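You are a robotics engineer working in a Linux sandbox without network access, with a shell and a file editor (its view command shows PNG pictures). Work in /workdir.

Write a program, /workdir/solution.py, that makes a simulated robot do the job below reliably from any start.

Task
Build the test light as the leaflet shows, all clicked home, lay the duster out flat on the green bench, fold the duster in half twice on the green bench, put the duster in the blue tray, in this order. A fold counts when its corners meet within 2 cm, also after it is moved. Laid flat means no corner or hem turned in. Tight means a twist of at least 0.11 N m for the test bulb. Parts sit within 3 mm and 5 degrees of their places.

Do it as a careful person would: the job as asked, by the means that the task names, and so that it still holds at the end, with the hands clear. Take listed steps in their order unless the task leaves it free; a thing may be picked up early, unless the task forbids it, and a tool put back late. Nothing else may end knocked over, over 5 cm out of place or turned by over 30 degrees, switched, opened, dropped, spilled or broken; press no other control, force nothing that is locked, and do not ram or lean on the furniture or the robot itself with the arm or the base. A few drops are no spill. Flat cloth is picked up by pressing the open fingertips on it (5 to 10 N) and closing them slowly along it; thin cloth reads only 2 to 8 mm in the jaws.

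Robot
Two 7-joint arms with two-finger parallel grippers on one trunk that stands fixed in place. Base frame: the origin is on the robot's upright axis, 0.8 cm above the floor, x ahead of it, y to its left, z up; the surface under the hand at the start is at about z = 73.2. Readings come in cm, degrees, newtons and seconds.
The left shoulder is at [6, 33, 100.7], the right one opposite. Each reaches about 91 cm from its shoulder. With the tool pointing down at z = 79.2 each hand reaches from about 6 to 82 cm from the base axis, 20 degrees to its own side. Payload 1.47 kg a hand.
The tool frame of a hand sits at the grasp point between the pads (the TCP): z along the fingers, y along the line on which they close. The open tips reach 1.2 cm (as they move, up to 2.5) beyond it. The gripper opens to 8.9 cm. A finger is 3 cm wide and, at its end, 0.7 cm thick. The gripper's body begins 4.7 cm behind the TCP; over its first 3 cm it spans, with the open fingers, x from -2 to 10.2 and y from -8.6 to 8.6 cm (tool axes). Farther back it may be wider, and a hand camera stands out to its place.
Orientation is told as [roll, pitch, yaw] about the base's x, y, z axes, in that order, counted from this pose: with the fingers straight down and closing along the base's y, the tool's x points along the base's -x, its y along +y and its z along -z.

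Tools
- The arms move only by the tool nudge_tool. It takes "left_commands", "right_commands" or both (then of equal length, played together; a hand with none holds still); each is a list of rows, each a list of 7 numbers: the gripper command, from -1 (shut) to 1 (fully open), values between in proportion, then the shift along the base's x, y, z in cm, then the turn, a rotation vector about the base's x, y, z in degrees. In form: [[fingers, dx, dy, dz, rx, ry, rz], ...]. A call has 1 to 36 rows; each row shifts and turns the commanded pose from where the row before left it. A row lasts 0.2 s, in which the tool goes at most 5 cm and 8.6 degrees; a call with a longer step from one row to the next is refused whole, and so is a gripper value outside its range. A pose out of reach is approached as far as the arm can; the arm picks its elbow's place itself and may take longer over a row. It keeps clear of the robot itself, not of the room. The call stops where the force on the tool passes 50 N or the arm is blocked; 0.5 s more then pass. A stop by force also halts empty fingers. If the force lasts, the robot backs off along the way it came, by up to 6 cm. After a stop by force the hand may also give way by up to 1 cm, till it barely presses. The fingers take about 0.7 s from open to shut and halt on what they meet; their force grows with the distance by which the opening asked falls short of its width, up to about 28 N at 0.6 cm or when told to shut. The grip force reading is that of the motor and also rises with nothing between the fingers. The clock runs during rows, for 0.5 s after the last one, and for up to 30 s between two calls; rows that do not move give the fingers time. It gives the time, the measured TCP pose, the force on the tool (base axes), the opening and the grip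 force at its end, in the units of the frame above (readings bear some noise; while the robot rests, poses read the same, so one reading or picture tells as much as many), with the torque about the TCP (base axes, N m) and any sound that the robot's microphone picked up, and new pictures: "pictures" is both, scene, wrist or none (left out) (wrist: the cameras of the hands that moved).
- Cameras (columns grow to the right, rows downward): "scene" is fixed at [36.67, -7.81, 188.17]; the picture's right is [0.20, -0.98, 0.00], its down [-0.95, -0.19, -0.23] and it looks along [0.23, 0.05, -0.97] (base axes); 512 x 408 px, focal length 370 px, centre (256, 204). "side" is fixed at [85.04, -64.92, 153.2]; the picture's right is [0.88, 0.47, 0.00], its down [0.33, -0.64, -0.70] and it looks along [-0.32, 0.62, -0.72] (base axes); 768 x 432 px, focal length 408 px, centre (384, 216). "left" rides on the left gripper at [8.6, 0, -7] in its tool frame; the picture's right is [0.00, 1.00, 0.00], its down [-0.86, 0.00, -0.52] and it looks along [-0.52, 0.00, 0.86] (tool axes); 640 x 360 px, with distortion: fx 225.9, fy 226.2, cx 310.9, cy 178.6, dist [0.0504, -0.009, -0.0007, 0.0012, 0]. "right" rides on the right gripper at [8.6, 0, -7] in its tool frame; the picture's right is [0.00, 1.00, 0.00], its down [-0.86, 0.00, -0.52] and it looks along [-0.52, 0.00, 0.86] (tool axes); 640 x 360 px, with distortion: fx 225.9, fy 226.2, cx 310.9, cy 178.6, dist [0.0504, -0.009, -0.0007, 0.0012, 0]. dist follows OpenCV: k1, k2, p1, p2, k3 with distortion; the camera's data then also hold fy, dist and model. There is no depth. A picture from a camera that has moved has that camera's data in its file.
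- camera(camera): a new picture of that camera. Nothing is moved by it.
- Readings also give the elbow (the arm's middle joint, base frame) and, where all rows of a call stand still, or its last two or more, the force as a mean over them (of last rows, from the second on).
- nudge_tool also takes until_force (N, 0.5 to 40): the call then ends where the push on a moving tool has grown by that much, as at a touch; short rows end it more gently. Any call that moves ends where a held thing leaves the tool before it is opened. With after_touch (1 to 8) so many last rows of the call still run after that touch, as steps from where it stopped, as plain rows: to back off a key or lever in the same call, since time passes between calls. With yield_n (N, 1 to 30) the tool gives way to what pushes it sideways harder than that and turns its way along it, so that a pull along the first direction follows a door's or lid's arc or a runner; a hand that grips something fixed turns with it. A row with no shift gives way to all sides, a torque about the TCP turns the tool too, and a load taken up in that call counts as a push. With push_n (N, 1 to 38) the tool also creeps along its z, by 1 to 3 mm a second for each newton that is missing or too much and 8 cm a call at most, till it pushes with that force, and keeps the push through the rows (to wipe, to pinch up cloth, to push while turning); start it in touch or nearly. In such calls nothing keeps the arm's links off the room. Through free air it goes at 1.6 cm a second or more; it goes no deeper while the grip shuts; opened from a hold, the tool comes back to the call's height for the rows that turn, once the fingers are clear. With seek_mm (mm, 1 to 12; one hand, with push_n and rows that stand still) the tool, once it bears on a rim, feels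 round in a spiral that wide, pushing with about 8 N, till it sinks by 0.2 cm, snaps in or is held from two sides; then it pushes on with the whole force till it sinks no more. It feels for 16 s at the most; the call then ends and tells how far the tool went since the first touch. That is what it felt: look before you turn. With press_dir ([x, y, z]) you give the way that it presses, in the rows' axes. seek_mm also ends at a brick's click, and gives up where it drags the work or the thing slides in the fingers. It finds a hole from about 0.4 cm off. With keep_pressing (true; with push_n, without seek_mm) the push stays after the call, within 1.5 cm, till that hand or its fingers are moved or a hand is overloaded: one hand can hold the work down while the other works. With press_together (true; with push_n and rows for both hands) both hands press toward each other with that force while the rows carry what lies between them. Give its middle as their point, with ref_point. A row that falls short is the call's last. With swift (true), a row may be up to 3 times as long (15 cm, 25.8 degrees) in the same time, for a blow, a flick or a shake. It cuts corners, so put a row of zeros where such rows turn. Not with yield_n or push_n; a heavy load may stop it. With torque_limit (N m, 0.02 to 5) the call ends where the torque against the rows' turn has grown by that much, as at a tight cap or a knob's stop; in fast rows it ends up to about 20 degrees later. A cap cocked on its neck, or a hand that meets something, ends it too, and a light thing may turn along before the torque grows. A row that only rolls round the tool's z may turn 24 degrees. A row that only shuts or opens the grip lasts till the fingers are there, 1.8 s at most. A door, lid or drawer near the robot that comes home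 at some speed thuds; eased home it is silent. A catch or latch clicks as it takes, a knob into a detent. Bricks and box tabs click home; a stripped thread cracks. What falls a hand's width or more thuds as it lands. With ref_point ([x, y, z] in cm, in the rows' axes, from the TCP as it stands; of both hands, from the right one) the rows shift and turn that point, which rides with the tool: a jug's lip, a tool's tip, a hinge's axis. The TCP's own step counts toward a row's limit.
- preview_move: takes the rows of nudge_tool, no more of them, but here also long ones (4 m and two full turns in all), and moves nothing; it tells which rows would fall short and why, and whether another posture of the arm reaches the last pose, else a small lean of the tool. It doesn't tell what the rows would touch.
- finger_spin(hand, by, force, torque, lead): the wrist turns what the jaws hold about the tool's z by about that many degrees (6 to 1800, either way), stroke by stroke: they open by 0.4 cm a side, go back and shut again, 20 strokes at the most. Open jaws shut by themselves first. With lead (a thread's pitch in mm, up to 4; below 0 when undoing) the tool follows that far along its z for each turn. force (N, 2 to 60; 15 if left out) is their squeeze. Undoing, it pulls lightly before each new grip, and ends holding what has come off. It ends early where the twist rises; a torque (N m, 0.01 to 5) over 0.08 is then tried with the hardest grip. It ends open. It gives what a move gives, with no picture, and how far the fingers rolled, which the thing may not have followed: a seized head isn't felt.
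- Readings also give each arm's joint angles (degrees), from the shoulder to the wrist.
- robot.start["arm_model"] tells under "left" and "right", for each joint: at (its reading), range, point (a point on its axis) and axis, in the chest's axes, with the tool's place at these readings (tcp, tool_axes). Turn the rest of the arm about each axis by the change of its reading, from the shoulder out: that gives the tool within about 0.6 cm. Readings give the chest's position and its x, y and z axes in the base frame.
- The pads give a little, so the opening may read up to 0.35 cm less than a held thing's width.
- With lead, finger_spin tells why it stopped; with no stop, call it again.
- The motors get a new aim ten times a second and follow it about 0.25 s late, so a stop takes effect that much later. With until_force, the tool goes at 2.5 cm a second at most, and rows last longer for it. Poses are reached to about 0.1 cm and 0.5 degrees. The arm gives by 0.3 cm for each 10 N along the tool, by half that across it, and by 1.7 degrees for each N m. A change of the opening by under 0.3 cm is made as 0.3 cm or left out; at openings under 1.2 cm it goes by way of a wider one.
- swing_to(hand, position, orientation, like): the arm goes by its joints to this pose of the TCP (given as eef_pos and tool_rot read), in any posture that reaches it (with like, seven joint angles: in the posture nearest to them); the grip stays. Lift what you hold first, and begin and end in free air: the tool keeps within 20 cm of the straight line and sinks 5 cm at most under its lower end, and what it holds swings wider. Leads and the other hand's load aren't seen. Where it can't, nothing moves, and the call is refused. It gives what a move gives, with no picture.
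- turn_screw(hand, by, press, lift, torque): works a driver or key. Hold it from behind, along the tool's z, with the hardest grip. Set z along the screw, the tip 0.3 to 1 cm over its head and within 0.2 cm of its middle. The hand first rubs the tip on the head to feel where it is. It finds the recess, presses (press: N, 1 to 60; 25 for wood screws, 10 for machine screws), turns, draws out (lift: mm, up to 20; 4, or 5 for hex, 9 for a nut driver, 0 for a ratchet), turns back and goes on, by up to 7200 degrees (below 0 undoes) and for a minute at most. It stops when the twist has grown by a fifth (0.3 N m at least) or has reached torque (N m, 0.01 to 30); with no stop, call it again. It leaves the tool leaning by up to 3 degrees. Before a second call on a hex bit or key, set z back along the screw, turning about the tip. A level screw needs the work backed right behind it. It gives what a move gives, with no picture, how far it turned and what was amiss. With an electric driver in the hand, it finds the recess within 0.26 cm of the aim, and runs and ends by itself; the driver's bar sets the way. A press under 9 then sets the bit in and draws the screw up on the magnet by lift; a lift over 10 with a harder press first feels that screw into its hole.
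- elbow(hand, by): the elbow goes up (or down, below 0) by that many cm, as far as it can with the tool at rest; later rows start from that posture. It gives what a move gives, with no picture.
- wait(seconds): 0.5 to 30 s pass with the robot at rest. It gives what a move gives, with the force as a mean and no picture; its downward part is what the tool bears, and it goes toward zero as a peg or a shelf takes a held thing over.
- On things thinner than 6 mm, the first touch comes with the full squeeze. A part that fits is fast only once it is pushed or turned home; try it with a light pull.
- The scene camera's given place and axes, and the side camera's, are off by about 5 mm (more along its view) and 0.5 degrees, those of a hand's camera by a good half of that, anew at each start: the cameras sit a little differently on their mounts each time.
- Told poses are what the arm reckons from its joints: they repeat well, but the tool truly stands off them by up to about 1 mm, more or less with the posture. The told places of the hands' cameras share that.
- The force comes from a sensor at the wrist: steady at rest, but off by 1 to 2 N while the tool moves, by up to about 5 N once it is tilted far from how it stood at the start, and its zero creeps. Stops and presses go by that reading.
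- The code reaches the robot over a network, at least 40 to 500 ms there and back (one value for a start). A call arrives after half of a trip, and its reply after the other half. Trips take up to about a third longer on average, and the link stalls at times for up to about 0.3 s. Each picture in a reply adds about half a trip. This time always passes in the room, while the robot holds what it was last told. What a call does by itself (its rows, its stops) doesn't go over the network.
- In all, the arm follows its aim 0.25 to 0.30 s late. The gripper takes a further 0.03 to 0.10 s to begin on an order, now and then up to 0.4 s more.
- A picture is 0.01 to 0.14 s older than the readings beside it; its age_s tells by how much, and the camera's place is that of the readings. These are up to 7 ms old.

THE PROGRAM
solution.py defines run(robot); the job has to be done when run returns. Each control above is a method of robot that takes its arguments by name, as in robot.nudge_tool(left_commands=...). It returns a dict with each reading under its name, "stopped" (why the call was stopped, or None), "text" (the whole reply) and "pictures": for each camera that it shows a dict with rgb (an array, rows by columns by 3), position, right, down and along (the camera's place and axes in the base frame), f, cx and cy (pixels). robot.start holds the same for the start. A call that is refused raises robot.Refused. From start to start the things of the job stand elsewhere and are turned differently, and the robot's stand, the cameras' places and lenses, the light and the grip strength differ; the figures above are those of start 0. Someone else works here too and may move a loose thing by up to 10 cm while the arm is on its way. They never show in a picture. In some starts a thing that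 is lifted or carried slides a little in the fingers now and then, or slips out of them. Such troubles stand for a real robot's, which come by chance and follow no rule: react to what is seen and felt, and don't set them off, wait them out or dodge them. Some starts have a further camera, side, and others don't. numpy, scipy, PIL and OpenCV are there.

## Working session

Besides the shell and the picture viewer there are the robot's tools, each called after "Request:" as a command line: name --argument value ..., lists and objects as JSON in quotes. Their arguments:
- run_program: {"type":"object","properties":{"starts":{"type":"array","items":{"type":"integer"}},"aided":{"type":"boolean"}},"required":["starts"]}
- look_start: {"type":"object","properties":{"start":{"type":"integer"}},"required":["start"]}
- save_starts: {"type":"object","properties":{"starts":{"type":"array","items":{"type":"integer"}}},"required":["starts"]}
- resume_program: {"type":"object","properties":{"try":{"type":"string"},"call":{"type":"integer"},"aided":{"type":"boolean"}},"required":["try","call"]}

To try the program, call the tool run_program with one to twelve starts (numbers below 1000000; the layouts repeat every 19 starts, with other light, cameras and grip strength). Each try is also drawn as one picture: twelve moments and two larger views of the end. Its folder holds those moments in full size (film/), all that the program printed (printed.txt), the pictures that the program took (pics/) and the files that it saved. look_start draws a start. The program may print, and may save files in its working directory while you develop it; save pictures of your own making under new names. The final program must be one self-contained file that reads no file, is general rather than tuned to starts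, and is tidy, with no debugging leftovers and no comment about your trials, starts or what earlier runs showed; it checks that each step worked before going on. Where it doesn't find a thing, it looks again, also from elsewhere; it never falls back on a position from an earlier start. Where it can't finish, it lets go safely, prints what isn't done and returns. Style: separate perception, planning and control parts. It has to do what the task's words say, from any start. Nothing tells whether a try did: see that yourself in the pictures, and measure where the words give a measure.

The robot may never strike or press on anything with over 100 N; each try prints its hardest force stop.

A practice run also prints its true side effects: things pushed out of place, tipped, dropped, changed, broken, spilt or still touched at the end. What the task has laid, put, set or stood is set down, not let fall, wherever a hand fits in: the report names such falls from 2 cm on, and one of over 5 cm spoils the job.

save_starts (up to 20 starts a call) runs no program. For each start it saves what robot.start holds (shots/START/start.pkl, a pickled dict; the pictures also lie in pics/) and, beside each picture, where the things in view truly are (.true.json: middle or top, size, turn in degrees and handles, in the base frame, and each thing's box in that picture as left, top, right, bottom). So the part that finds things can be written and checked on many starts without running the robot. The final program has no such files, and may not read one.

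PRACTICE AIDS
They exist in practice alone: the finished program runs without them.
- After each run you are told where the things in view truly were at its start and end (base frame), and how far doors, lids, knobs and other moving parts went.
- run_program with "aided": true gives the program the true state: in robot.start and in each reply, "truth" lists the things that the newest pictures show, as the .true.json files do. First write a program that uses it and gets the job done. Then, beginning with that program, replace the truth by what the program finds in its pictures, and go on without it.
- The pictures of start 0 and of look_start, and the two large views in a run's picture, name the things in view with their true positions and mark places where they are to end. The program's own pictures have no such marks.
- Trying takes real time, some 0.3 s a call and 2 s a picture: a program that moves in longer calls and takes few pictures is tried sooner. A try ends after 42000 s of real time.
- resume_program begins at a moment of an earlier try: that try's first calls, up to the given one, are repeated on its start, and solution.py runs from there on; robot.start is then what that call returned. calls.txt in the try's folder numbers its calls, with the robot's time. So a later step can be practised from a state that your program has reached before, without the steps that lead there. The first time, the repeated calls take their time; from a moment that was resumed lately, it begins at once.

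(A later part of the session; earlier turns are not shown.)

```bash
cd /workdir && cp -r src /tmp/src_165 && cat > /tmp/e.py <<'E'
import sys; sys.path.insert(0,'dev')
from ed import *
sub('60','''        with self.venturing(goal, (NoWay, Refusal)):''','''        self.raise_elbow(drift=45)
        with self.venturing(goal, (NoWay, Refusal)):''')
sub('60','''    def raise_elbow(self):
        """Brings the arm back to its usual posture if it has drifted from it."""
        if abs(self.read("joint angles")[2]) > 15:
            self.link.call("elbow", hand=self.side, by=10)''','''    def raise_elbow(self, drift=15):
        """Brings the arm back to its usual posture if it has drifted from it by that angle."""
        if abs(self.read("joint angles")[2]) > drift:
            self.link.call("elbow", hand=self.side, by=20)''')
sub('75','''        """Looks closely where the part should be and, if it isn't there, ever more widely."""''','''        """Looks closely where the part should be; if it isn't there, ever more widely, and last in its seat."""''')
sub('75','''        raise Failure(f"the {part.name} is nowhere to be seen")''','''        self.scene.poses[part] = part.seat
        if not self.inspect(part):
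            raise Failure(f"the {part.name} is nowhere to be seen")''')
sub('55','''        runs = -0.8, low, edge, edge + 0.3, 2.65, 2.9, 3.4, 3.5
        heights = 1.6, -dip, min(1.4 * (edge - low) - dip, 1), 1.3, 1.3, 1.3, 1.3, 1.4
''','''        under = min(edge - low, 0.75)
        runs = -0.8, low, low + under, edge + 0.3, 2.65, 2.9, 3.4, 3.5
        heights = 1.6, -dip, min(1.4 * under - dip, -1.15), 1.3, 1.3, 1.3, 1.3, 1.4
''')
sub('55','''    def first_fold(self, width, overhang):''','''    def putting_back(self, carry):
        """The end of a landing right where the hem was taken, with as much lean as comes easily."""
        paths = []
        for scoop in carry.scoops:
            leans = np.array([scoop.last_lean, 18, 24, 30])
            options = [scoop.landing(carry.start, BACK, 1, lean, lean, 0, 0, ())[3:] for lean in leans]
            paths.append(self.best(scoop.hand, options, (30 - leans) / 6, Scoop.RELEASE[-1])[0])
        return np.stack(paths, 1)

    def first_fold(self, width, overhang):''')
sub('80','''            back = replace(carry, scoops=[replace(scoop, toe=0) for scoop in carry.scoops], hem=carry.start[:2], along=BACK, way_up=1)
            team.glide(self.planner.landing(back, np.zeros((2, 2)))[3:], Scoop.RELEASE[3:], 1.4)
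''','''            team.glide(self.planner.putting_back(carry), Scoop.RELEASE[3:], 1.4)
''')
E
python /tmp/e.py; grep -n "replace" src/*.py | head; ./build.sh; ls runs/165_start107/*.state | tr '\n' ' '; cat > /tmp/d4.py <<'E'
import sys; sys.path.insert(0,'dev')
from st import *
def n(s): return '%s%s%d:%d/%d:%d c%.0f'%(s.hand.side[0],'+-'[s.facing<0],s.roll,s.last_roll,s.lean,s.last_lean,s.cost)
for st in sys.argv[1:]:
    c,S=state(st); P=FoldPlanner(S,c.hands); w=27.4
    limits = BOARD_SIZE[1] / 2 + w / 2 + 0.8, apply(S.tray, TRAY)[:, 1].min() - w / 2 - 0.8
    print(st,[h.shoulder for h in c.hands],ds(P.first_fold(w,1.45)))
    for y in np.linspace(*limits,3):
        s=(P.edge-1.45,y); L=list(P.scoops(c.left,s,w/2-1.7))[:5]; R=list(P.scoops(c.right,s,1.7-w/2))[:7]
        print('y%.0f'%y,' R:',*[n(r)+',' for r in R])
        for l in L: print('   ',n(l),[int(keep_apart((l,r))) for r in R])
E
python /tmp/d4.py 165_start107/c592 165_start109/c652
```

```text
src/00_head.py:11:from dataclasses import dataclass, replace
src/60_hand.py:20:        self.sounds += re.findall("snap|pop", heard.replace("click", "snap"))
runs/165_start107/bridge.state runs/165_start107/bulb.state runs/165_start107/c556.state runs/165_start107/c565.state runs/165_start107/c574.state runs/165_start107/c583.state runs/165_start107/c592.state runs/165_start107/c613.state runs/165_start107/c638.state runs/165_start107/c647.state runs/165_start107/c668.state runs/165_start107/c690.state runs/165_start107/c699.state runs/165_start107/c708.state runs/165_start107/c737.state runs/165_start107/c746.state runs/165_start107/c761.state runs/165_start107/c773.state runs/165_start107/c789.state runs/165_start107/holder.state runs/165_start107/neon.state runs/165_start107/ring.state runs/165_start107/switch.state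 runs/165_start107/terminal.state 165_start107/c592 [array([-38.2 ,  51.03,  26.65]), array([-50.69, -13.75,  26.39])] l-17,0/15,-12>30 r-24,0/15,10>24 -7,27 w-180 c24
y24  R: r+0:0/25:10 c0, r+-10:0/20:10 c3, r+-17:0/15:10 c6, r+10:0/20:10 c7, r-10:0/15:10 c8, r+-24:0/15:10 c9, r-24:0/15:10 c9,
    l-17:0/15:-12 c10 [0, 0, 0, 0, 1, 0, 1]
    l-24:0/15:-12 c12 [0, 0, 0, 0, 1, 0, 1]
    l-10:0/20:-12 c24 [0, 0, 0, 0, 1, 0, 1]
y27  R: r+0:0/25:10 c0, r+-10:0/20:10 c3, r+-17:0/15:10 c6, r+10:0/20:10 c7, r-10:0/15:10 c9, r+-24:0/15:10 c9, r+17:0/15:10 c10,
    l-24:0/15:-12 c13 [0, 0, 0, 0, 1, 0, 0]
    l-17:0/15:-12 c29 [0, 0, 0, 0, 1, 0, 0]
y30  R: r+0:0/25:10 c0, r+-10:0/20:10 c3, r+-17:0/15:10 c6, r+10:0/20:10 c7, r-10:0/15:10 c9, r+-24:0/15:10 c9, r+17:0/15:10 c10,
    l-24:0/15:-12 c29 [0, 0, 0, 0, 1, 0, 0]
165_start109/c652 [array([-52.14,  51.74,  26.08]), array([-47.39, -14.18,  26.1 ])] l+-17,0/15,10>24r r+0,0/25,10>30 -8,27 w0 c11
y24  R: r+0:0/25:10 c0, r+-10:0/15:10 c4, r+10:0/20:10 c7, r-10:0/15:10 c9, r-24:0/15:10 c9, r-17:0/15:10 c11, r+17:0/15:10 c11,
    l-0:0/25:10 c0 [0, 0, 0, 1, 1, 1, 0]
    l-10:0/20:10 c3 [0, 0, 0, 1, 1, 1, 0]
    l+0:0/15:10 c5 [1, 1, 1, 1, 1, 1, 1]
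    l-17:0/15:10 c6 [0, 0, 0, 1, 1, 1, 0]
    l+-17:0/15:10 c6 [1, 1, 1, 1, 1, 1, 1]
y27  R: r+0:0/25:10 c0, r+-10:0/20:10 c3, r+-17:0/15:10 c6, r+10:0/20:10 c7, r+-24:0/15:10 c9, r-24:0/15:10 c10, r-17:0/15:10 c10,
    l-0:0/25:10 c0 [0, 0, 0, 0, 0, 1, 1]
    l-10:0/20:10 c3 [0, 0, 0, 0, 0, 1, 1]
    l+10:0/15:10 c6 [1, 1, 1, 1, 0, 1, 1]
    l-17:0/15:10 c7 [0, 0, 0, 0, 0, 1, 1]
    l+-17:0/15:10 c7 [1, 1, 1, 1, 1, 1, 1]
y30  R: r+0:0/25:10 c0, r+-10:0/20:10 c3, r+-17:0/15:10 c6, r+10:0/15:10 c8, r+-24:0/15:10 c9, r-17:0/15:10 c10, r+17:0/15:10 c10,
    l-0:0/25:10 c1 [0, 0, 0, 0, 0, 1, 0]
    l-10:0/20:10 c3 [0, 0, 0, 0, 0, 1, 0]
    l+10:0/15:10 c6 [1, 1, 1, 1, 0, 1, 1]
    l-17:0/15:10 c7 [0, 0, 0, 0, 0, 1, 0]
    l+-17:0/15:10 c7 [1, 1, 1, 1, 1, 1, 1]
```

```bash
cd /workdir && sed -i 's/^from dataclasses import dataclass, replace/from dataclasses import dataclass/' src/00_head.py && sed -n 586,594p runs/165_start107/calls.txt | tr '\n' ';'; echo; sed -n 646,654p runs/165_start109/calls.txt | tr '\n' ';'; echo; grep -c refused runs/165_start107/log.txt runs/165_start109/log.txt; cat dev/x1.py; cat > dev/v.py <<'E'
LIMIT[0]=500; STOP=1; RESUME={107:'165_start107/c592',109:'165_start109/c652',72:'141_start72/c560'}
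E
```

```text
586 1089.3 s swing_to;587 1092.1 s nudge_tool;588 1093.3 s wait;589 1093.5 s camera;590 1104.0 s swing_to;591 1105.8 s nudge_tool;592 1109.4 s swing_to;593 1110.8 s nudge_tool;594 1112.0 s wait;
646 1058.2 s camera;647 1060.7 s swing_to;648 1061.8 s wait;649 1061.8 s camera;650 1073.3 s swing_to;651 1075.0 s nudge_tool;652 1077.7 s swing_to;653 1079.0 s nudge_tool;654 1080.1 s wait;
runs/165_start107/log.txt:3
runs/165_start109/log.txt:3
LIMIT[0]=1300
def shot(f,tag,z=8):
    L=f.cell.link; F=f.hand.frame; c=np.mean([h.pose[:3,3] for h in f.lay.hands],0)-[0,0,z]; ims=[]
    for cam in ('side','left'):
        try: p=L.robot.camera(camera=cam)['pictures'][cam]; _N[0]+=1
        except L.robot.Refused: _N[0]+=1; ims.append(np.zeros((200,200,3),np.uint8)); continue
        v=View(p,inverse(F)@View.told_pose(p)); n=140 if cam=='side' else 330
        ims.append(cv2.resize(cv2.getRectSubPix(v.rgb[...,::-1].copy(),(n,n),tuple(v.project(c)) if cam=='side' else (311,170)),(200,200),interpolation=cv2.INTER_AREA))
    cv2.imwrite('shot%03d_%s.png'%(_N[0],tag),np.hstack(ims))
class Done(Exception): pass
STOP=9
_l=Folder.look
def look(f):
    d=_l(f); G=gaps(f.hand.frame)
    if len(f.folds)>=STOP or f.folds and not is_folded(d,f.folds): raise Done
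    return d
Folder.look=look
RESUME=None
def vary(k): pass
def run(robot):
    try:
        vary(start_id())
        if robot.start['clock']>1:
            c=load_state(robot,'/workdir/runs/'+RESUME[start_id()]+'.state'); f=Folder.__new__(Folder); f.cell,f.scene,f.hand=c,c.scene,c.left; f.misses=0; f.is_hem_bent=False; f.__dict__.update(c.folder)
            f.finish()
        else: c=Workcell(Link(robot)); c.find_bench(); c.use(c.right); Folder(c).finish()
    except Done: pass
    except Exception as e: log('EXC',repr(e),[(f.name,f.lineno) for f in traceback.extract_tb(e.__traceback__) if f.name!='g'][-6:])
QUIT=[True]
_lg=Hand.let_go
def lg(h):
    if QUIT[0]: raise Done
    _lg(h)
Hand.let_go=lg
```

```bash
cd /workdir && cat > dev/v.py <<'E'
LIMIT[0]=400; STOP=1; QUIT[0]=False; RESUME={107:'165_start107/c592',109:'165_start109/c652',72:'141_start72/c560'}
E
./build.sh dev/trace.py dev/x1.py dev/v.py
```

```text
(no output)
```

Request:
resume_program --try "165_start107" --call 589 --aided true

```text
start 107: the program ran to its end; ended at 1179 s after 44 calls; force stops 0; side effects: wl post on the floor; picture: runs/167_start107/film.png
truly, at the start (base frame, cm): skirt ring middle [38.7, -24.3, 75.1], turned -28.0 degrees; bulb holder middle [60.7, -13.9, 76.2], turned -117.0 degrees; test bulb middle [69.2, -13.1, 76.1], turned 78.0 degrees; switch module middle [48.0, -17.3, 75.3], turned -175.0 degrees; fuse bridge middle [55.5, 4.9, 74.9], turned 29.0 degrees; pilot neon middle [69.2, -2.9, 74.9], turned -84.0 degrees; probe terminal middle [38.8, -2.8, 74.9], turned 172.0 degrees; duster middle [53.1, 16.5, 75.9], its own corners [[43.3, 20.3, 74.3], [48.2, 11.2, 74.3], [52.7, 5.4, 74.3], [59.4, 22.8, 74.3]], 35% lying open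; green bench top [69.0, -25.7, 74.2], turned -79.0 degrees; blue tray top [40.4, 43.6, 74.6], turned -79.0 degrees; solder reel middle [58.0, -40.0, 78.5], turned -79.0 degrees; folded beige shorts middle [55.2, -43.2, 76.6], turned -78.0 degrees; folded beige shorts middle [53.7, -45.0, 75.0], turned -81.0 degrees; blue tray middle [40.4, 43.6, 75.6], turned -79.0 degrees; red tape middle [53.2, -49.6, 78.4], turned -79.0 degrees
truly, at the end (base frame, cm): skirt ring middle [52.2, -4.9, 79.1], turned 85.0 degrees; bulb holder middle [52.2, -4.8, 78.4], turned -48.0 degrees; test bulb middle [52.2, -4.8, 82.1], turned 85.0 degrees; switch module middle [53.3, -10.4, 77.6], turned -78.0 degrees; fuse bridge middle [56.2, -15.2, 77.5], turned 101.0 degrees; pilot neon middle [52.0, -14.2, 77.5], turned 71.0 degrees; probe terminal middle [13.4, -23.6, 0.9], turned -10.0 degrees; duster middle [35.0, 15.0, 74.4], its own corners [[39.9, 29.3, 74.4], [42.5, 2.6, 74.9], [43.8, 2.0, 74.3], [40.1, 29.3, 74.4]], 51% lying open; green bench top [69.0, -25.7, 74.2], turned -79.0 degrees; blue tray top [40.4, 43.6, 74.6], turned -79.0 degrees; red tape middle [53.2, -49.6, 78.4], turned -79.0 degrees; folded beige shorts middle [55.2, -43.2, 76.6], turned -78.0 degrees; solder reel middle [58.0, -40.0, 78.5], turned -79.0 degrees; folded beige shorts middle [53.7, -45.0, 75.0], turned -81.0 degrees; blue tray middle [40.4, 43.6, 75.6], turned -79.0 degrees; dish middle [77.3, -42.4, 75.3], turned -79.0 degrees
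```

```bash
cd /workdir; cut -c1-200 runs/167_*/log.txt | head -30
```

```text
 942 look 107 #3 f0 0.97 v1 0 a0.96 [-5.3 28.5] 
 963 look 107 #12 f0 0.97 v2 1 a0.97 [ 1.4 30.1] 
 994   at edge #20 [-23.8  36.2  -0.5] [-23.6  10.1  -0.6] 3.5 5.8
 997    #21 heard: thud, thud
 999   plan l-17:0/15:-12>30 r-24:0/15:10>30 w-180 c22
1010   scoop #24 l 0.17 0.17 y34 z 3.8 2.6
1015    elbow #26 r [ 68   4 -16 151 -18  18 148]
1055   hem #32 [-7. 27.] [[-0.0, 0.5], [-0.1, 0.5]] true [[0.1, 14.2, 0.3], [0.3, -13.1, 0.2]] [-1.5 -0.  -0. ] [0.8 0.1 1.5]
1082 look 107 #40 f1 1.55 v7 1 a0.99 [-13.   27.9] [13.3 13.4] [27.3 27.5] [[-6.6, -5.9, -7.1, -6.8], [-13.6, 13.3, 14.0, -13.5], [0.3, 0.8, 0.2, 0.3]]
```

View /workdir/runs/167_start107/film.png

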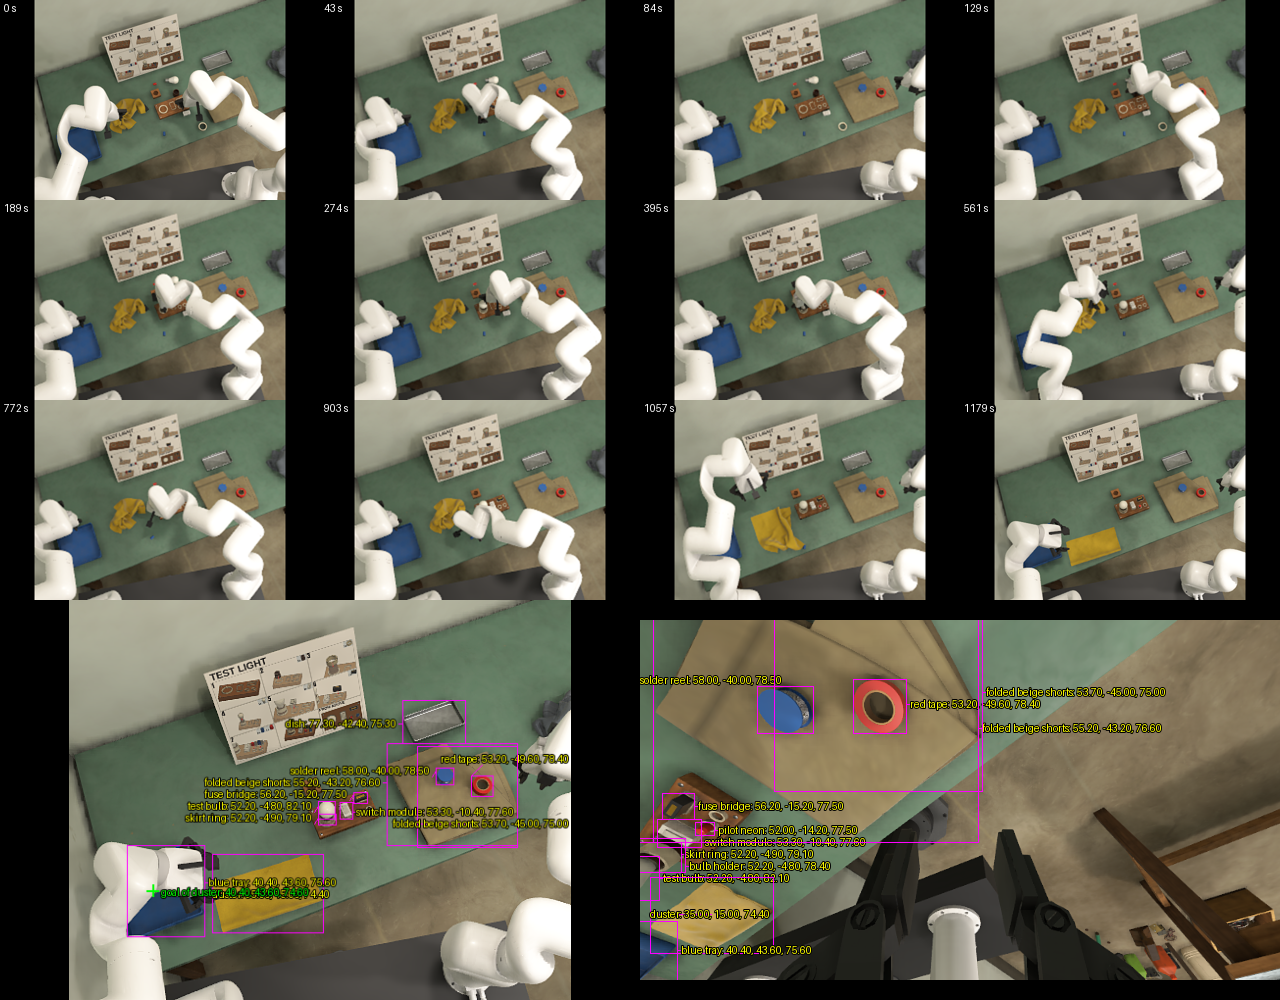

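```bash
cd /workdir && grep -n -A14 "STATE bridge" runs/165_start107/log.txt | cut -c1-200; ls runs/167_start107/v; python - <<'E'
import sys; sys.path.insert(0,'dev')
from lib import *
import glob
for f in sorted(glob.glob('runs/167_start107/v/*'))[:5]+sorted(glob.glob('runs/165_start107/v/*'))[-45::8]:
    d=pickle.load(open(f,'rb')); t=d['truth'].get('probe terminal'); print(f,d['call'],t and apply(inverse(d['frame']),t['centre']))
E
```

```text
67: 745 STATE bridge #353 t689
68- 754 inspect #361 v59 rminal True [-12.78   9.75   0.7 ] t90 y159 true [-12.77   9.73   0.59] t90
69- 755  plan right 0>0 w2.2 o4.0 grip[-0.    1.99  1.1 ] to [-8.4 13.5]
70- 767  took #369 2.2
71- 777  over #374 v61 [-0.03 -0.01  1.49] true [-8.91 14.49  2.09] t91
72- 781  set True 1 [0.01 0.01 0.  ] [0.14 0.18 0.3 ]
73- 795 inspect #387 v64 rminal True [-8.83 14.55  0.7 ] t90 y-60 true [-8.79 14.57  0.59] t90
74- 795  plan right 61>29 w1.4 o3.2 grip[0.   2.03 3.11] to [-8.9 14.5]
75- 805  took #394 1.36
76- 806    # 395 swing_to was refused: it found no way there; nothing moved
77- 817  over #399 v66 [ 0.08 -0.02  1.48] true [-8.61 14.44  2.59] t2
78- 820  set True 1 [ 0.11  0.01 -0.08] [-0.25 -0.26  0.4 ]
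79- 832 inspect #412 v68 rminal True [-8.63 14.42  1.1 ] t0 y-90 true [-8.61 14.44  0.99] t0
80- 832  plan right 0>0 w1.4 o3.2 grip[0.   0.   3.38] to [-2. -7.]
81- 844  took #420 1.4
000_init.pkl
001_init.pkl
002_init.pkl
003_init.pkl
004_init.pkl
005_init.pkl
006_init.pkl
runs/167_start107/v/000_init.pkl 3 [-19.63  12.35   0.85]
runs/167_start107/v/001_init.pkl 12 [-19.63  12.35   0.85]
runs/167_start107/v/002_init.pkl 18 [-19.63  12.35   0.85]
runs/167_start107/v/003_init.pkl 25 [-41.56  -5.95 -73.15]
runs/167_start107/v/004_init.pkl 31 [-41.56  -5.95 -73.15]
runs/165_start107/v/083_neon.pkl 512 [-2.01 -6.89  3.19]
runs/165_start107/v/091_neon.pkl 565 [-1.93 -6.92  3.45]
runs/165_start107/v/099_neon.pkl 627 [-1.93 -6.92  3.45]
runs/165_start107/v/107_neon.pkl 682 [-1.93 -6.92  3.45]
runs/165_start107/v/115_neon.pkl 737 [-1.93 -6.92  3.45]
runs/165_start107/v/123_neon.pkl 776 [-1.93 -6.92  3.45]
```

```bash
cd /workdir && cat dev/res7.py; cat > dev/res8.py <<'E'
import glob,re,sys,ast,numpy as np
rows=[]
for r in sys.argv[1:]:
  for f in sorted(glob.glob('runs/%s*/log.txt'%r)):
    L=open(f).read().split('\n')
    for i,l in enumerate(L):
        if ' hem #' in l and l.count('[')>=9 and len(re.findall(r'\]\] \[([^\]]*)\] \[([^\]]*)\]$',l)):
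            g=[np.array(x.split(),float) for x in re.findall(r'\]\] \[([^\]]*)\] \[([^\]]*)\]$',l)[0]]
            p=[x for x in L[:i] if '  plan l' in x and ' r' in x and ':' in x][-1]; n=[x for x in L[i:] if ' look ' in x]
            if not n or ' f1 ' not in n[0]: continue
            C=np.array(ast.literal_eval(n[0][n[0].index('[['):n[0].index(']]')+2])).T
            rolls=[int(x) for x in re.findall(r' [lr][+-](-?\d+):',p)]; w=1 if ' w0' in p or ' w-0' in p else -1
            out=[]
            for k,s in enumerate((1,-1)):
                c=C[C[:,1]*w*s>0]
                if len(c)!=2: break
                c=c[np.argsort(c[:,2])]; out.append((-s*rolls[k],g[k][2],c[1,0]-c[0,0],(c[1,1]-c[0,1])*w,c[1,2]))
            if len(out)==2: rows.append(out); print(f[5:17],p.split('plan')[1][:48].ljust(48),np.round(out,1).tolist())
R=np.array(rows).reshape(-1,5); print('grip~roll',np.polyfit(R[:,0],R[:,1],1),'err~grip',np.polyfit(R[:,1],R[:,2],1),'err~roll',np.polyfit(R[:,0],R[:,2],1),R[:,2].std(),np.corrcoef(R[:,:3].T).round(2))
E
python dev/res8.py 141 149 15 162 165 167
```

```text
import sys,re,ast; sys.path.insert(0,'dev')
from lib import *
np.set_printoptions(precision=1,suppress=True,linewidth=200,sign=' ',floatmode='fixed')
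out=[]
for d in sorted(sum((glob.glob('runs/%s_*'%a) for a in sys.argv[1:]),[])):
    L=open(d+'/log.txt').read().split('\n'); fs=sorted(glob.glob(d+'/v/*.pkl'))
    i=next((i for i,l in enumerate(L) if ' look ' in l and ' f1 ' in l),None)
    if not i: continue
    j=max(k for k in range(i) if ' look ' in L[k]); v0,v3=(int(L[k].split()[6][1:])-1 for k in (j,i))
    D=[pickle.load(open(fs[k],'rb')) for k in (v0+3,v3)]; F=D[0]['frame']
    C=[apply(inverse(F),x['truth']['duster']['own_corners']) for x in D]; o=np.lexsort((-C[0][:,1],C[0][:,2]<4)); C=[c[o] for c in C]
    p=[l for l in L[j:i] if ' plan ' in l][0].split()[2:5]; s=-1 if p[2][1]=='0' else 1
    h=[l for l in L[j:i] if ' hem ' in l][0]; g=np.array(re.findall(r'-?\d+\.\d*',h)[-6:],float)
    over=s*(C[1][:2,0]-C[1][2:,0]); out.append((p[2],p[0],p[1],d[5:],over,g[[2,5]],C[1][:2,1]-C[1][2:,1]))
for x in sorted(out,key=lambda x:x[:3]): print(x[0][:2],x[1][1:].ljust(18),x[2][1:].ljust(14),x[3].split('start')[1].rjust(3),'over',x[4],'grip',x[5])
for w in ('w0','w-180'):
    A=np.array([np.r_[x[4],x[6]] for x in out if x[0]==w and abs(x[4]).max()<1.7]); print(w,np.round(A.mean(0),2).tolist(),np.round(A.std(0),2).tolist())
141_start57/  l+-10:0/20:10>18 r+0:0/25:10>30 w0 c9           [[10.0, 1.8, 0.3, -1.0, 0.9], [0.0, 1.2, 0.7, 0.2, 0.1]]
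141_start60/  l+-10:0/20:10>30 r+0:0/25:10>30 w-180 c10       [[10.0, 0.7, -0.2, 0.2, 0.1], [0.0, 0.8, 0.2, 0.5, 0.1]]
141_start62/  l+-17:0/15:-12>30 r+0:0/25:10>30 w-180 c17      [[17.0, 1.7, 0.1, -0.3, 0.1], [0.0, 0.3, 0.0, 0.5, 0.1]]
141_start66/  l+-10:0/20:10>30 r+0:0/25:10>30 w0 c4           [[10.0, 1.6, 1.6, 0.2, 0.0], [0.0, 0.5, 0.5, 0.6, 0.0]]
141_start70/  l+-10:0/20:10>12 r+0:0/25:10>30 w0 c14          [[10.0, 1.3, 0.0, 0.0, 0.1], [0.0, 0.8, 0.1, 0.9, 0.7]]
141_start71/  l-0:0/25:10>30 r+0:0/25:10>30 w-180 c4          [[0.0, -0.2, -0.7, 0.1, 0.5], [0.0, 0.6, 0.0, 0.5, 0.2]]
141_start72/  l+-10:0/20:10>18 r+0:0/25:10>30 w0 c8           [[10.0, 1.2, 5.0, -0.3, 1.9], [0.0, 0.9, 4.6, 0.4, 2.4]]
141_start73/  l+-10:0/20:-12>12 r+10:10/20:10>30 w0 c23       [[10.0, 1.0, 0.7, -0.9, 0.1], [10.0, 0.7, -0.1, -0.1, 0.1]]
141_start75/  l+-10:0/20:10>18 r+0:0/25:10>30 w0 c8           [[10.0, 2.5, 4.4, -0.3, 1.8], [0.0, 0.7, 5.3, 0.3, 1.9]]
149_start72/  l+-10:0/20:10>18 r+0:0/25:10>30 w0 c8           [[10.0, 1.1, -0.3, 0.9, 0.1], [0.0, -0.0, 0.8, -0.9, -0.0]]
150_start72/  l+-10:0/25:10>18 r+0:0/25:10>30 w0 c7           [[10.0, 0.7, 2.0, 0.1, -0.0], [0.0, -0.1, -1.4, 0.4, 0.4]]
152_start72/  l+-10:0/20:10>18 r+0:0/25:10>30 w0 c8           [[10.0, 1.0, -0.1, 0.3, 1.1], [0.0, -0.1, 1.0, -1.1, -0.0]]
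153_start72/  l+-10:0/20:10>18 r+0:0/25:10>30 w0 c8           [[10.0, 0.8, -0.3, -0.1, 0.1], [0.0, -0.0, -0.1, 0.3, 0.2]]
154_start72/  l+-10:0/20:10>18 r+0:0/25:10>30 w0 c8           [[10.0, 0.5, -0.1, 0.3, 0.1], [0.0, 0.1, -0.3, 0.5, 0.1]]
155_start72/  l+-10:0/20:10>18 r+0:0/25:10>30 w0 c8           [[10.0, 0.8, 0.1, 0.2, 0.7], [0.0, 0.0, -0.1, 0.5, 0.2]]
156_start72/  l+-10:0/20:10>18 r+0:0/25:10>30 w0 c8           [[10.0, 0.9, -0.1, 0.0, 0.1], [0.0, 0.0, 0.0, 0.3, 0.4]]
157_start72/  l+-10:0/20:10>18 r+0:0/25:10>30 w0 c8           [[10.0, 0.8, 0.0, 0.2, 0.7], [0.0, 0.1, 0.1, 0.6, 0.2]]
158_start76/  l+-10:0/20:10>18 r+0:0/25:10>30 w0 c9           [[10.0, 1.5, 0.1, -0.4, 0.9], [0.0, 0.1, 0.4, 0.7, 0.8]]
158_start77/  l+-10:0/20:10>18 r+0:0/25:10>30 w0 c9           [[10.0, 0.3, -0.1, -0.1, -0.2], [0.0, 0.0, -1.0, 0.2, 0.3]]
158_start78/  l+-10:0/20:0>30 r+0:0/25:10>18 w-180 c12        [[10.0, 0.4, -0.4, -0.2, 0.5], [0.0, 0.2, 0.2, 0.1, 0.2]]
158_start79/  l+-10:0/20:10>24 r+0:0/25:10>30 w0 c7           [[10.0, -0.4, 0.8, 0.0, -0.0], [0.0, 0.0, 0.1, 0.2, 0.2]]
158_start80/  l+-10:0/20:10>30 r+0:0/25:10>30 w-180 c8        [[10.0, -0.3, 0.3, -0.3, 0.5], [0.0, 1.3, 0.2, -0.3, 0.5]]
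158_start84/  l+-10:0/20:0>30 r+0:0/25:10>30 w0 c15           [[10.0, 0.2, 0.2, -0.5, 0.2], [0.0, -0.6, 0.6, -0.7, 0.2]]
158_start85/  l+0:0/25:10>18 r+0:0/25:10>30 w0 c5             [[0.0, -0.5, 1.1, 0.0, 0.1], [0.0, -0.1, -0.3, 0.3, 0.2]]
158_start88/  l-10:0/20:-12>30 r-24:0/15:10>30 w-180 c18      [[-10.0, -0.4, -0.7, -0.2, 0.2], [24.0, 1.9, 0.8, 0.8, 1.2]]
158_start91/  l+-10:0/20:10>18 r+0:0/25:10>30 w0 c9           [[10.0, 1.1, -0.1, 0.2, 0.1], [0.0, 0.7, 0.2, 0.3, 0.1]]
158_start96/  l-24:0/15:-12>30 r-24:0/15:0>30 w-180 c64       [[-24.0, 3.2, 6.6, -2.0, 0.1], [24.0, 3.7, -0.3, 0.8, 1.8]]
159_start72/  l+-10:0/20:10>18 r+0:0/25:10>30 w0 c8           [[10.0, 0.8, -0.2, 0.1, 0.1], [0.0, 0.1, 0.2, 0.4, 0.2]]
162_start101  l+-10:0/20:0>30 r+0:0/25:10>24 w-180 c10        [[10.0, 0.9, 0.0, 0.2, 0.1], [0.0, 0.0, 0.1, 0.7, 0.1]]
162_start102  l-17:0/15:-12>30 r-10:0/15:10>30 w-180 c25      [[-17.0, -0.5, -0.5, -0.1, 0.3], [10.0, 1.2, 0.2, 0.7, 0.3]]
162_start103  l+-10:0/20:0>24r r+0:0/25:10>30 w0 c12          [[10.0, -0.1, -0.5, 0.2, 0.1], [0.0, -0.7, -0.7, 0.7, 0.1]]
162_start83/  l-0:0/25:10>24r r-0:0/15:10>24r w0 c14          [[0.0, 0.4, -0.2, 0.2, 0.1], [0.0, -0.2, -0.2, 0.8, 0.4]]
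162_start87/  l+-10:0/20:10>30 r+0:0/25:10>30 w-180 c6        [[10.0, 0.2, 0.5, -0.1, 0.2], [0.0, 0.4, 0.9, -0.3, 0.0]]
162_start92/  l+-17:0/15:-12>24r r+0:0/25:10>30 w0 c18        [[17.0, 1.3, -0.1, -0.2, 0.2], [0.0, 0.1, 0.1, 0.6, 0.3]]
162_start93/  l+-10:0/20:10>24r r+0:0/25:10>30 w0 c8          [[10.0, 1.2, 0.3, 0.1, 0.0], [0.0, 0.1, 0.4, 1.0, 0.0]]
162_start97/  l+-10:0/20:0>24r r+0:0/25:10>30 w0 c10          [[10.0, 0.5, -0.1, 0.2, 0.1], [0.0, 0.3, -0.1, 0.5, 0.1]]
162_start98/  l+-10:0/20:10>30 r+0:0/25:10>30 w-180 c8        [[10.0, 0.8, -0.1, -0.2, 0.2], [0.0, 0.7, 0.7, -0.0, 0.0]]
162_start99/  l+-10:0/20:10>30 r+0:0/25:10>30 w-180 c8        [[10.0, 0.3, 0.2, -0.2, 0.5], [0.0, 0.5, 0.1, -0.1, 0.1]]
165_start100  l+-17:0/15:-12>30 r+0:0/25:10>24 w-180 c16      [[17.0, 1.2, 0.3, -0.4, 0.6], [0.0, 0.0, 0.0, 0.5, 0.0]]
165_start104  l+-10:0/20:10>24r r+0:0/25:10>30 w0 c7          [[10.0, 1.5, 0.7, 0.1, 0.2], [0.0, 0.2, 0.0, 0.7, 0.1]]
165_start105  l+-10:0/20:10>24r r+0:0/25:10>30 w0 c7          [[10.0, 1.4, 0.2, -0.3, 0.0], [0.0, 0.3, 0.1, 0.6, 0.1]]
165_start106  l+-10:0/20:10>30 r+0:0/25:10>30 w-180 c6        [[10.0, 0.2, 0.7, 0.2, 0.4], [0.0, 0.7, -0.9, 0.4, 0.5]]
165_start107  l-0:0/25:-12>30 r-24:0/15:10>30 w-180 c41       [[0.0, 0.7, 1.7, -0.4, 0.3], [24.0, 1.7, -0.4, -0.8, 0.7]]
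165_start108  l+-10:0/20:10>24r r+0:0/25:10>30 w0 c9          [[10.0, 0.7, -0.2, 0.0, 0.1], [0.0, 1.1, 0.9, 1.3, 0.8]]
165_start109  l+-17:0/15:10>30 r+0:0/25:10>30 w-180 c9        [[17.0, 2.8, 0.8, -0.3, 1.8], [0.0, 0.3, 0.2, 1.0, 0.2]]
165_start110  l+-10:0/20:10>24r r+0:0/25:10>30 w0 c7          [[10.0, 1.3, 0.0, -0.2, 0.5], [0.0, 0.4, 0.3, 0.5, 0.6]]
165_start112  l+-10:0/20:10>24r r+0:0/25:10>30 w0 c8          [[10.0, 1.0, -0.3, -0.1, 0.1], [0.0, -0.1, 0.3, 0.6, 0.1]]
165_start113  l+-10:0/20:10>24r r+0:0/25:10>30 w0 c7          [[10.0, 1.2, 0.5, -0.2, 0.4], [0.0, 0.5, 0.3, 0.5, 0.1]]
165_start115  l+0:0/25:10>30 r+10:10/15:10>30 w0 c14          [[0.0, -0.0, 0.5, 0.6, 0.2], [10.0, 0.7, -0.8, 0.4, 0.5]]
167_start107  l-17:0/15:-12>30 r-24:0/15:10>30 w-180 c22      [[-17.0, -0.0, -0.2, -0.1, 0.3], [24.0, 1.5, 1.2, 0.7, 0.8]]
grip~roll [0.04564939 0.41957901] err~grip [0.5930668  0.00987885] err~roll [-0.02183107  0.50128209] 1.2323355874111566 [[ 1.    0.47 -0.14]
 [ 0.47  1.    0.37]
 [-0.14  0.37  1.  ]]
```

```bash
cd /workdir && cat dev/res6.py; python dev/res6.py 141 158 162 165 2>&1 | cut -c1-170
```

```text
import sys,re,ast; sys.path.insert(0,'dev')
from lib import *
np.set_printoptions(precision=1,suppress=True,linewidth=200,sign=' ',floatmode='fixed')
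rows=[]
for d in sorted(sum((glob.glob('runs/%s_*'%a) for a in sys.argv[1:]),[])):
    L=open(d+'/log.txt').read().split('\n'); fs=sorted(glob.glob(d+'/v/*.pkl'))
    i=next((i for i,l in enumerate(L) if ' look ' in l and ' f2 ' in l),None)
    if not i: continue
    j=max(k for k in range(i) if ' look ' in L[k]); e=max(k for k,l in enumerate(L) if ' look ' in l); v0,v3=(int(L[k].split()[6][1:])-1 for k in (j,i))
    D=[pickle.load(open(fs[k],'rb')) for k in (v0,v0+3,v3)]; F=D[0]['frame']
    C=[apply(inverse(F),x['truth']['duster']['own_corners']) for x in D]; o=np.argsort(C[0][:,0]); C=[c[o] for c in C]
    H=D[1]['tool'][:3,3]; s=np.sign(C[0][:,1].mean()-H[1])
    h=[l for l in L[j:i] if ' hem ' in l][0]; off=np.array(ast.literal_eval(re.search(r'\[\[.*?\]\]',h).group()))
    p=[l for l in L[j:i] if ' plan ' in l][0].split()[2]
    y=[s*(c[:,1]-H[1]) for c in C]; wfar=13.7+off[0,1]-off[1,1]
    side=y[2][:2].mean()-y[2][2:].mean(); over=C[2][:2,0].mean()-C[2][2:,0].mean()
    rows.append((side,over,s*off[:,1].mean(),wfar,y[0][:2].mean(),y[1][:2].mean(),y[1][2:].mean(),y[2][:2].mean(),-22.5-C[0][:2,0].mean(),s*(1 if p[1]=='+' else -1),off[int(s<0),0]-off[:,0].mean(),C[1][:2,0].mean()-H[0]))
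    print(d[5:].replace('_start',' ').ljust(7),p[1:4],p[-2:],'%+d'%s,'y0',y[0],'held',y[1][:2],'shift %+.1f'%(s*off[:,1].mean()),'w%.1f'%wfar,'side %+.1f over %+.1f'%(side,over),L[i].split()[5],L[e].split()[5])
R=np.array(rows); np.save('/tmp/R.npy',R); np.set_printoptions(precision=2); print(R.mean(0),R.std(0)); print(np.corrcoef(R.T)[:2])
141 57  -0: 30 -1 y0 [ 6.7  6.5  6.4  7.1] held [ 6.5  6.2] shift +0.3 w13.3 side +0.2 over -0.1 0.73 0.52
141 60  -0: 30 -1 y0 [ 6.9  6.7  7.3  7.4] held [ 6.6  6.6] shift +0.3 w13.2 side +0.3 over +0.6 1.04 0.54
141 62  +0: 24 +1 y0 [ 7.0  7.0  6.7  6.8] held [ 6.6  5.9] shift +0.1 w13.1 side +0.1 over +0.0 0.92 1.12
141 66  +-1 24 +1 y0 [ 7.7  5.0  7.6  4.6] held [ 6.1  4.5] shift +0.3 w14.3 side +0.1 over +1.3 3.26 3.07
141 70  -0: 30 -1 y0 [ 6.6  6.5  6.7  7.0] held [ 6.0  6.6] shift +0.3 w13.1 side +0.1 over +0.5 0.91 0.83
141 71  -0: 24 +1 y0 [ 7.0  6.3  6.8  6.8] held [ 6.6  6.1] shift +0.0 w13.3 side -0.3 over +0.5 1.34 1.22
141 72  -10 24 +1 y0 [ 6.7  1.9  2.0  7.1] held [ 7.0  4.0] shift +0.0 w12.7 side +0.3 over -0.1 5.70 5.65
141 73  -10 30 -1 y0 [ 7.0  6.4  6.8  7.0] held [ 7.0  4.9] shift +0.6 w12.8 side +0.5 over -0.4 1.04 1.24
141 75  -0: 24 -1 y0 [ 6.7  2.3  1.8  7.1] held [ 6.4  3.2] shift +0.2 w13.2 side +0.4 over +0.6 5.91 5.83
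158 76  -0: 24 -1 y0 [ 6.8  6.8  6.7  7.0] held [ 6.6  6.0] shift +0.4 w12.9 side +0.4 over +0.6 1.12 1.02
158 78  -0: 30 -1 y0 [ 7.2  7.0  6.6  6.3] held [ 6.4  6.2] shift -0.0 w13.7 side -0.2 over +1.6 1.97 1.71
158 79  -10 18 -1 y0 [ 7.1  6.2  7.1  7.2] held [ 5.9  5.9] shift -0.1 w13.0 side +0.0 over +1.3 1.75 1.66
158 84  -0: 30 -1 y0 [ 6.7  6.6  7.1  6.7] held [ 6.4  6.5] shift -0.3 w13.4 side -0.8 over +1.5 2.59 2.69
158 85  -10 24 -1 y0 [ 7.0  6.0  7.1  7.0] held [ 6.9  6.0] shift +0.5 w13.0 side +0.2 over +0.8 1.44 1.56
158 88  -0: 30 +1 y0 [ 6.7  7.3  6.1  6.8] held [ 6.0  6.6] shift +0.2 w13.3 side +0.2 over +0.8 1.28 1.50
158 91  -10 24 -1 y0 [ 7.0  6.8  6.9  7.1] held [ 6.8  5.4] shift +0.7 w12.8 side +0.4 over +0.4 0.99 0.82
158 96  +0: 24 -1 y0 [ 6.3  6.8 -0.2  6.1] held [ 5.8  4.6] shift +0.3 w12.6 side +2.7 over +1.6 6.67 6.70
162 101 -0: 30 -1 y0 [ 7.0  6.9  6.6  6.7] held [ 6.4  6.3] shift +0.1 w13.5 side -0.3 over +0.4 0.70 0.66
162 102 -0: 30 +1 y0 [ 6.6  7.2  6.8  7.0] held [ 5.7  5.7] shift +0.3 w13.3 side +0.0 over -0.4 1.03 0.77
162 103 -0: 30 -1 y0 [ 7.0  6.5  7.3  6.7] held [ 5.4  6.7] shift +0.1 w13.7 side +0.1 over -0.0 0.84 0.83
162 83  -0: 30 +1 y0 [ 6.9  7.0  7.0  7.1] held [ 5.9  5.3] shift +0.2 w13.2 side +0.2 over -0.3 0.52 0.37
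162 87  -0: 24 +1 y0 [ 7.3  6.8  7.0  6.1] held [ 7.0  6.3] shift +0.3 w12.7 side +0.6 over -0.0 1.46 1.06
162 92  -10 30 -1 y0 [ 6.4  6.5  6.8  6.9] held [ 5.8  4.4] shift +0.3 w13.1 side -0.2 over -0.2 0.89 1.21
162 93  -0: 30 -1 y0 [ 6.2  6.5  6.7  7.2] held [ 6.3  6.5] shift +0.4 w12.9 side -0.1 over +0.2 1.04 0.93
162 97  -0: 30 +1 y0 [ 7.0  7.1  6.6  6.7] held [ 6.9  6.9] shift -0.0 w12.6 side -0.1 over +1.4 1.62 1.52
162 98  -0: 30 +1 y0 [ 6.8  6.9  5.9  6.6] held [ 6.6  6.3] shift +0.0 w12.9 side +0.0 over -0.0 0.81 0.64
162 99  -0: 30 +1 y0 [ 7.1  6.8  6.6  6.5] held [ 6.9  6.3] shift +0.0 w12.7 side +0.2 over +0.2 0.86 0.81
165 100 +0: 30 -1 y0 [ 7.0  7.0  6.1  6.2] held [ 6.6  6.6] shift +0.2 w13.1 side +0.3 over +0.1 0.57 0.32
165 104 -10 24 -1 y0 [ 6.1  6.7  6.9  6.9] held [ 6.2  6.5] shift +0.5 w12.9 side -0.1 over +0.1 0.95 1.03
165 105 -0: 30 -1 y0 [ 6.6  6.4  7.1  7.3] held [ 6.9  6.2] shift +0.5 w12.9 side -0.4 over -0.4 1.35 1.31
165 106 -0: 24 +1 y0 [ 6.6  7.2  6.8  5.9] held [ 6.4  7.3] shift +0.5 w13.0 side +0.8 over -0.5 1.99 2.30
165 107 -0: 30 -1 y0 [ 7.0  6.7  5.4  7.1] held [ 6.7  6.3] shift -0.4 w14.6 side -0.2 over -0.0 1.75 1.81
165 108 -0: 30 -1 y0 [ 6.6  6.4  6.2  7.0] held [ 5.8  6.8] shift +0.2 w13.0 side +0.5 over +0.1 1.62 1.73
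165 109 -0: 24 -1 y0 [ 6.8  6.7  3.4  6.3] held [ 6.7  6.4] shift -0.3 w13.3 side +1.4 over -0.3 3.37 2.82
165 110 -10 24 -1 y0 [ 6.5  6.5  7.1  7.4] held [ 6.2  5.5] shift +0.5 w12.9 side +0.1 over -0.5 1.09 1.22
165 112 -0: 30 -1 y0 [ 6.6  6.9  6.9  7.2] held [ 6.7  6.6] shift +0.4 w12.9 side +0.4 over -0.4 1.06 0.95
165 113 -0: 24 -1 y0 [ 6.8  6.5  6.8  7.2] held [ 6.9  6.3] shift +0.5 w12.8 side +0.4 over +0.2 0.86 0.54
165 115 +0: 30 -1 y0 [ 6.2  6.8  7.6  6.6] held [ 6.7  4.4] shift +0.5 w12.7 side +0.6 over -0.6 2.10 2.72
[ 0.23  0.28  0.22 13.12  6.61  6.17  6.49  6.72  1.30  0.32 -0.34  1.08] [ 0.55  0.63  0.25  0.42  0.57  0.50  0.91  0.72  0.22  0.95  0.21  1.11]
[[ 1.00 -0.02  0.23 -0.34 -0.06 -0.22 -0.64 -0.07 -0.14 -0.25 -0.38  0.12]
 [-0.02  1.00 -0.34  0.18  0.03 -0.04 -0.26 -0.33  0.45  0.09 -0.03  0.04]]
```

```bash
cd /workdir && cat > /tmp/e.py <<'E'
import sys; sys.path.insert(0,'dev')
from ed import *
sub('80','''            self.fold_over(team, carry, [self.find_hem(team, carry, DUSTER_SIDE / 2).mean(0) + 0.25 * carry.along])
''','''            offset = self.find_hem(team, carry, DUSTER_SIDE / 2).mean(0)
            self.fold_over(team, carry, [offset + 0.25 * carry.along - (0, np.clip(offset[1] / 2, -0.3, 0.3))])
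''')
sub('80','''        self.fold_over(team, carry, [offsets.mean(0) + scoop.aside''','''        self.fold_over(team, carry, [offsets.mean(0) - (0, 0.2) + scoop.aside''')
sub('55','''(self.roll ** 2 + self.last_roll ** 2 / 2) / 100''','''(self.roll ** 2 + self.last_roll ** 2 / 2) / 75''')
E
python /tmp/e.py; N=0 ./f1.sh 2>&1 | cut -c1-150; ./build.sh dev/trace.py dev/w1.py dev/w2.py
```

```text
 0 l+-10,0/20,10>24r r+0,0/25,10>30 -12,27 w0 c7 7s
 1 l+0,0/25,10>30 r+17,17/15,10>30 -8,27 w0 c15 9s
 2 l+-10,0/20,0>24r r+0,0/25,10>30 -12,27 w0 c10 9s
 3 l+-10,0/20,10>24 r+0,0/25,10>30 -8,27 w0 c8 9s
 4 l+-10,0/20,10>30 r+0,0/25,10>24 -7,27 w-180 c9 4s
 5 l+-24,0/15,-12>30 r+0,0/25,10>24 -7,27 w-180 c21 7s
 6 l+-17,0/15,10>24r r+0,0/25,10>30 -12,27 w0 c15 10s
 7 l-24,0/15,-12>30 r-10,0/15,10>30 -7,27 w-180 c31 5s
 8 l+-10,0/20,0>24r r+0,0/25,10>30 -12,27 w0 c12 10s
 9 l+0,0/25,10>24r r+0,0/25,10>30 -12,27 w0 c4 7s
10 l+-10,0/20,10>24r r+0,0/25,10>30 -12,27 w0 c7 7s
11 l+-10,0/20,10>30 r+0,0/25,10>24 -7,27 w-180 c7 3s
12 l-24,0/15,-12>30 r-24,0/15,10>30 -7,27 w-180 c29 7s
13 l+-10,0/20,10>24r r+0,0/25,10>30 -12,27 w0 c10 9s
14 l+-17,0/15,10>30 r+0,0/25,10>24 -7,27 w-180 c11 6s
15 l+-10,0/20,10>24r r+0,0/25,10>30 -12,27 w0 c7 6s
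16 l+-17,0/15,-12>24r r+0,0/20,10>30 -12,27 w0 c20 23s
17 l+-10,0/20,10>24r r+0,0/25,10>30 -12,27 w0 c8 8s
18 l+-10,0/20,10>30 r+0,0/25,10>24 -7,27 w-180 c6 4s
```

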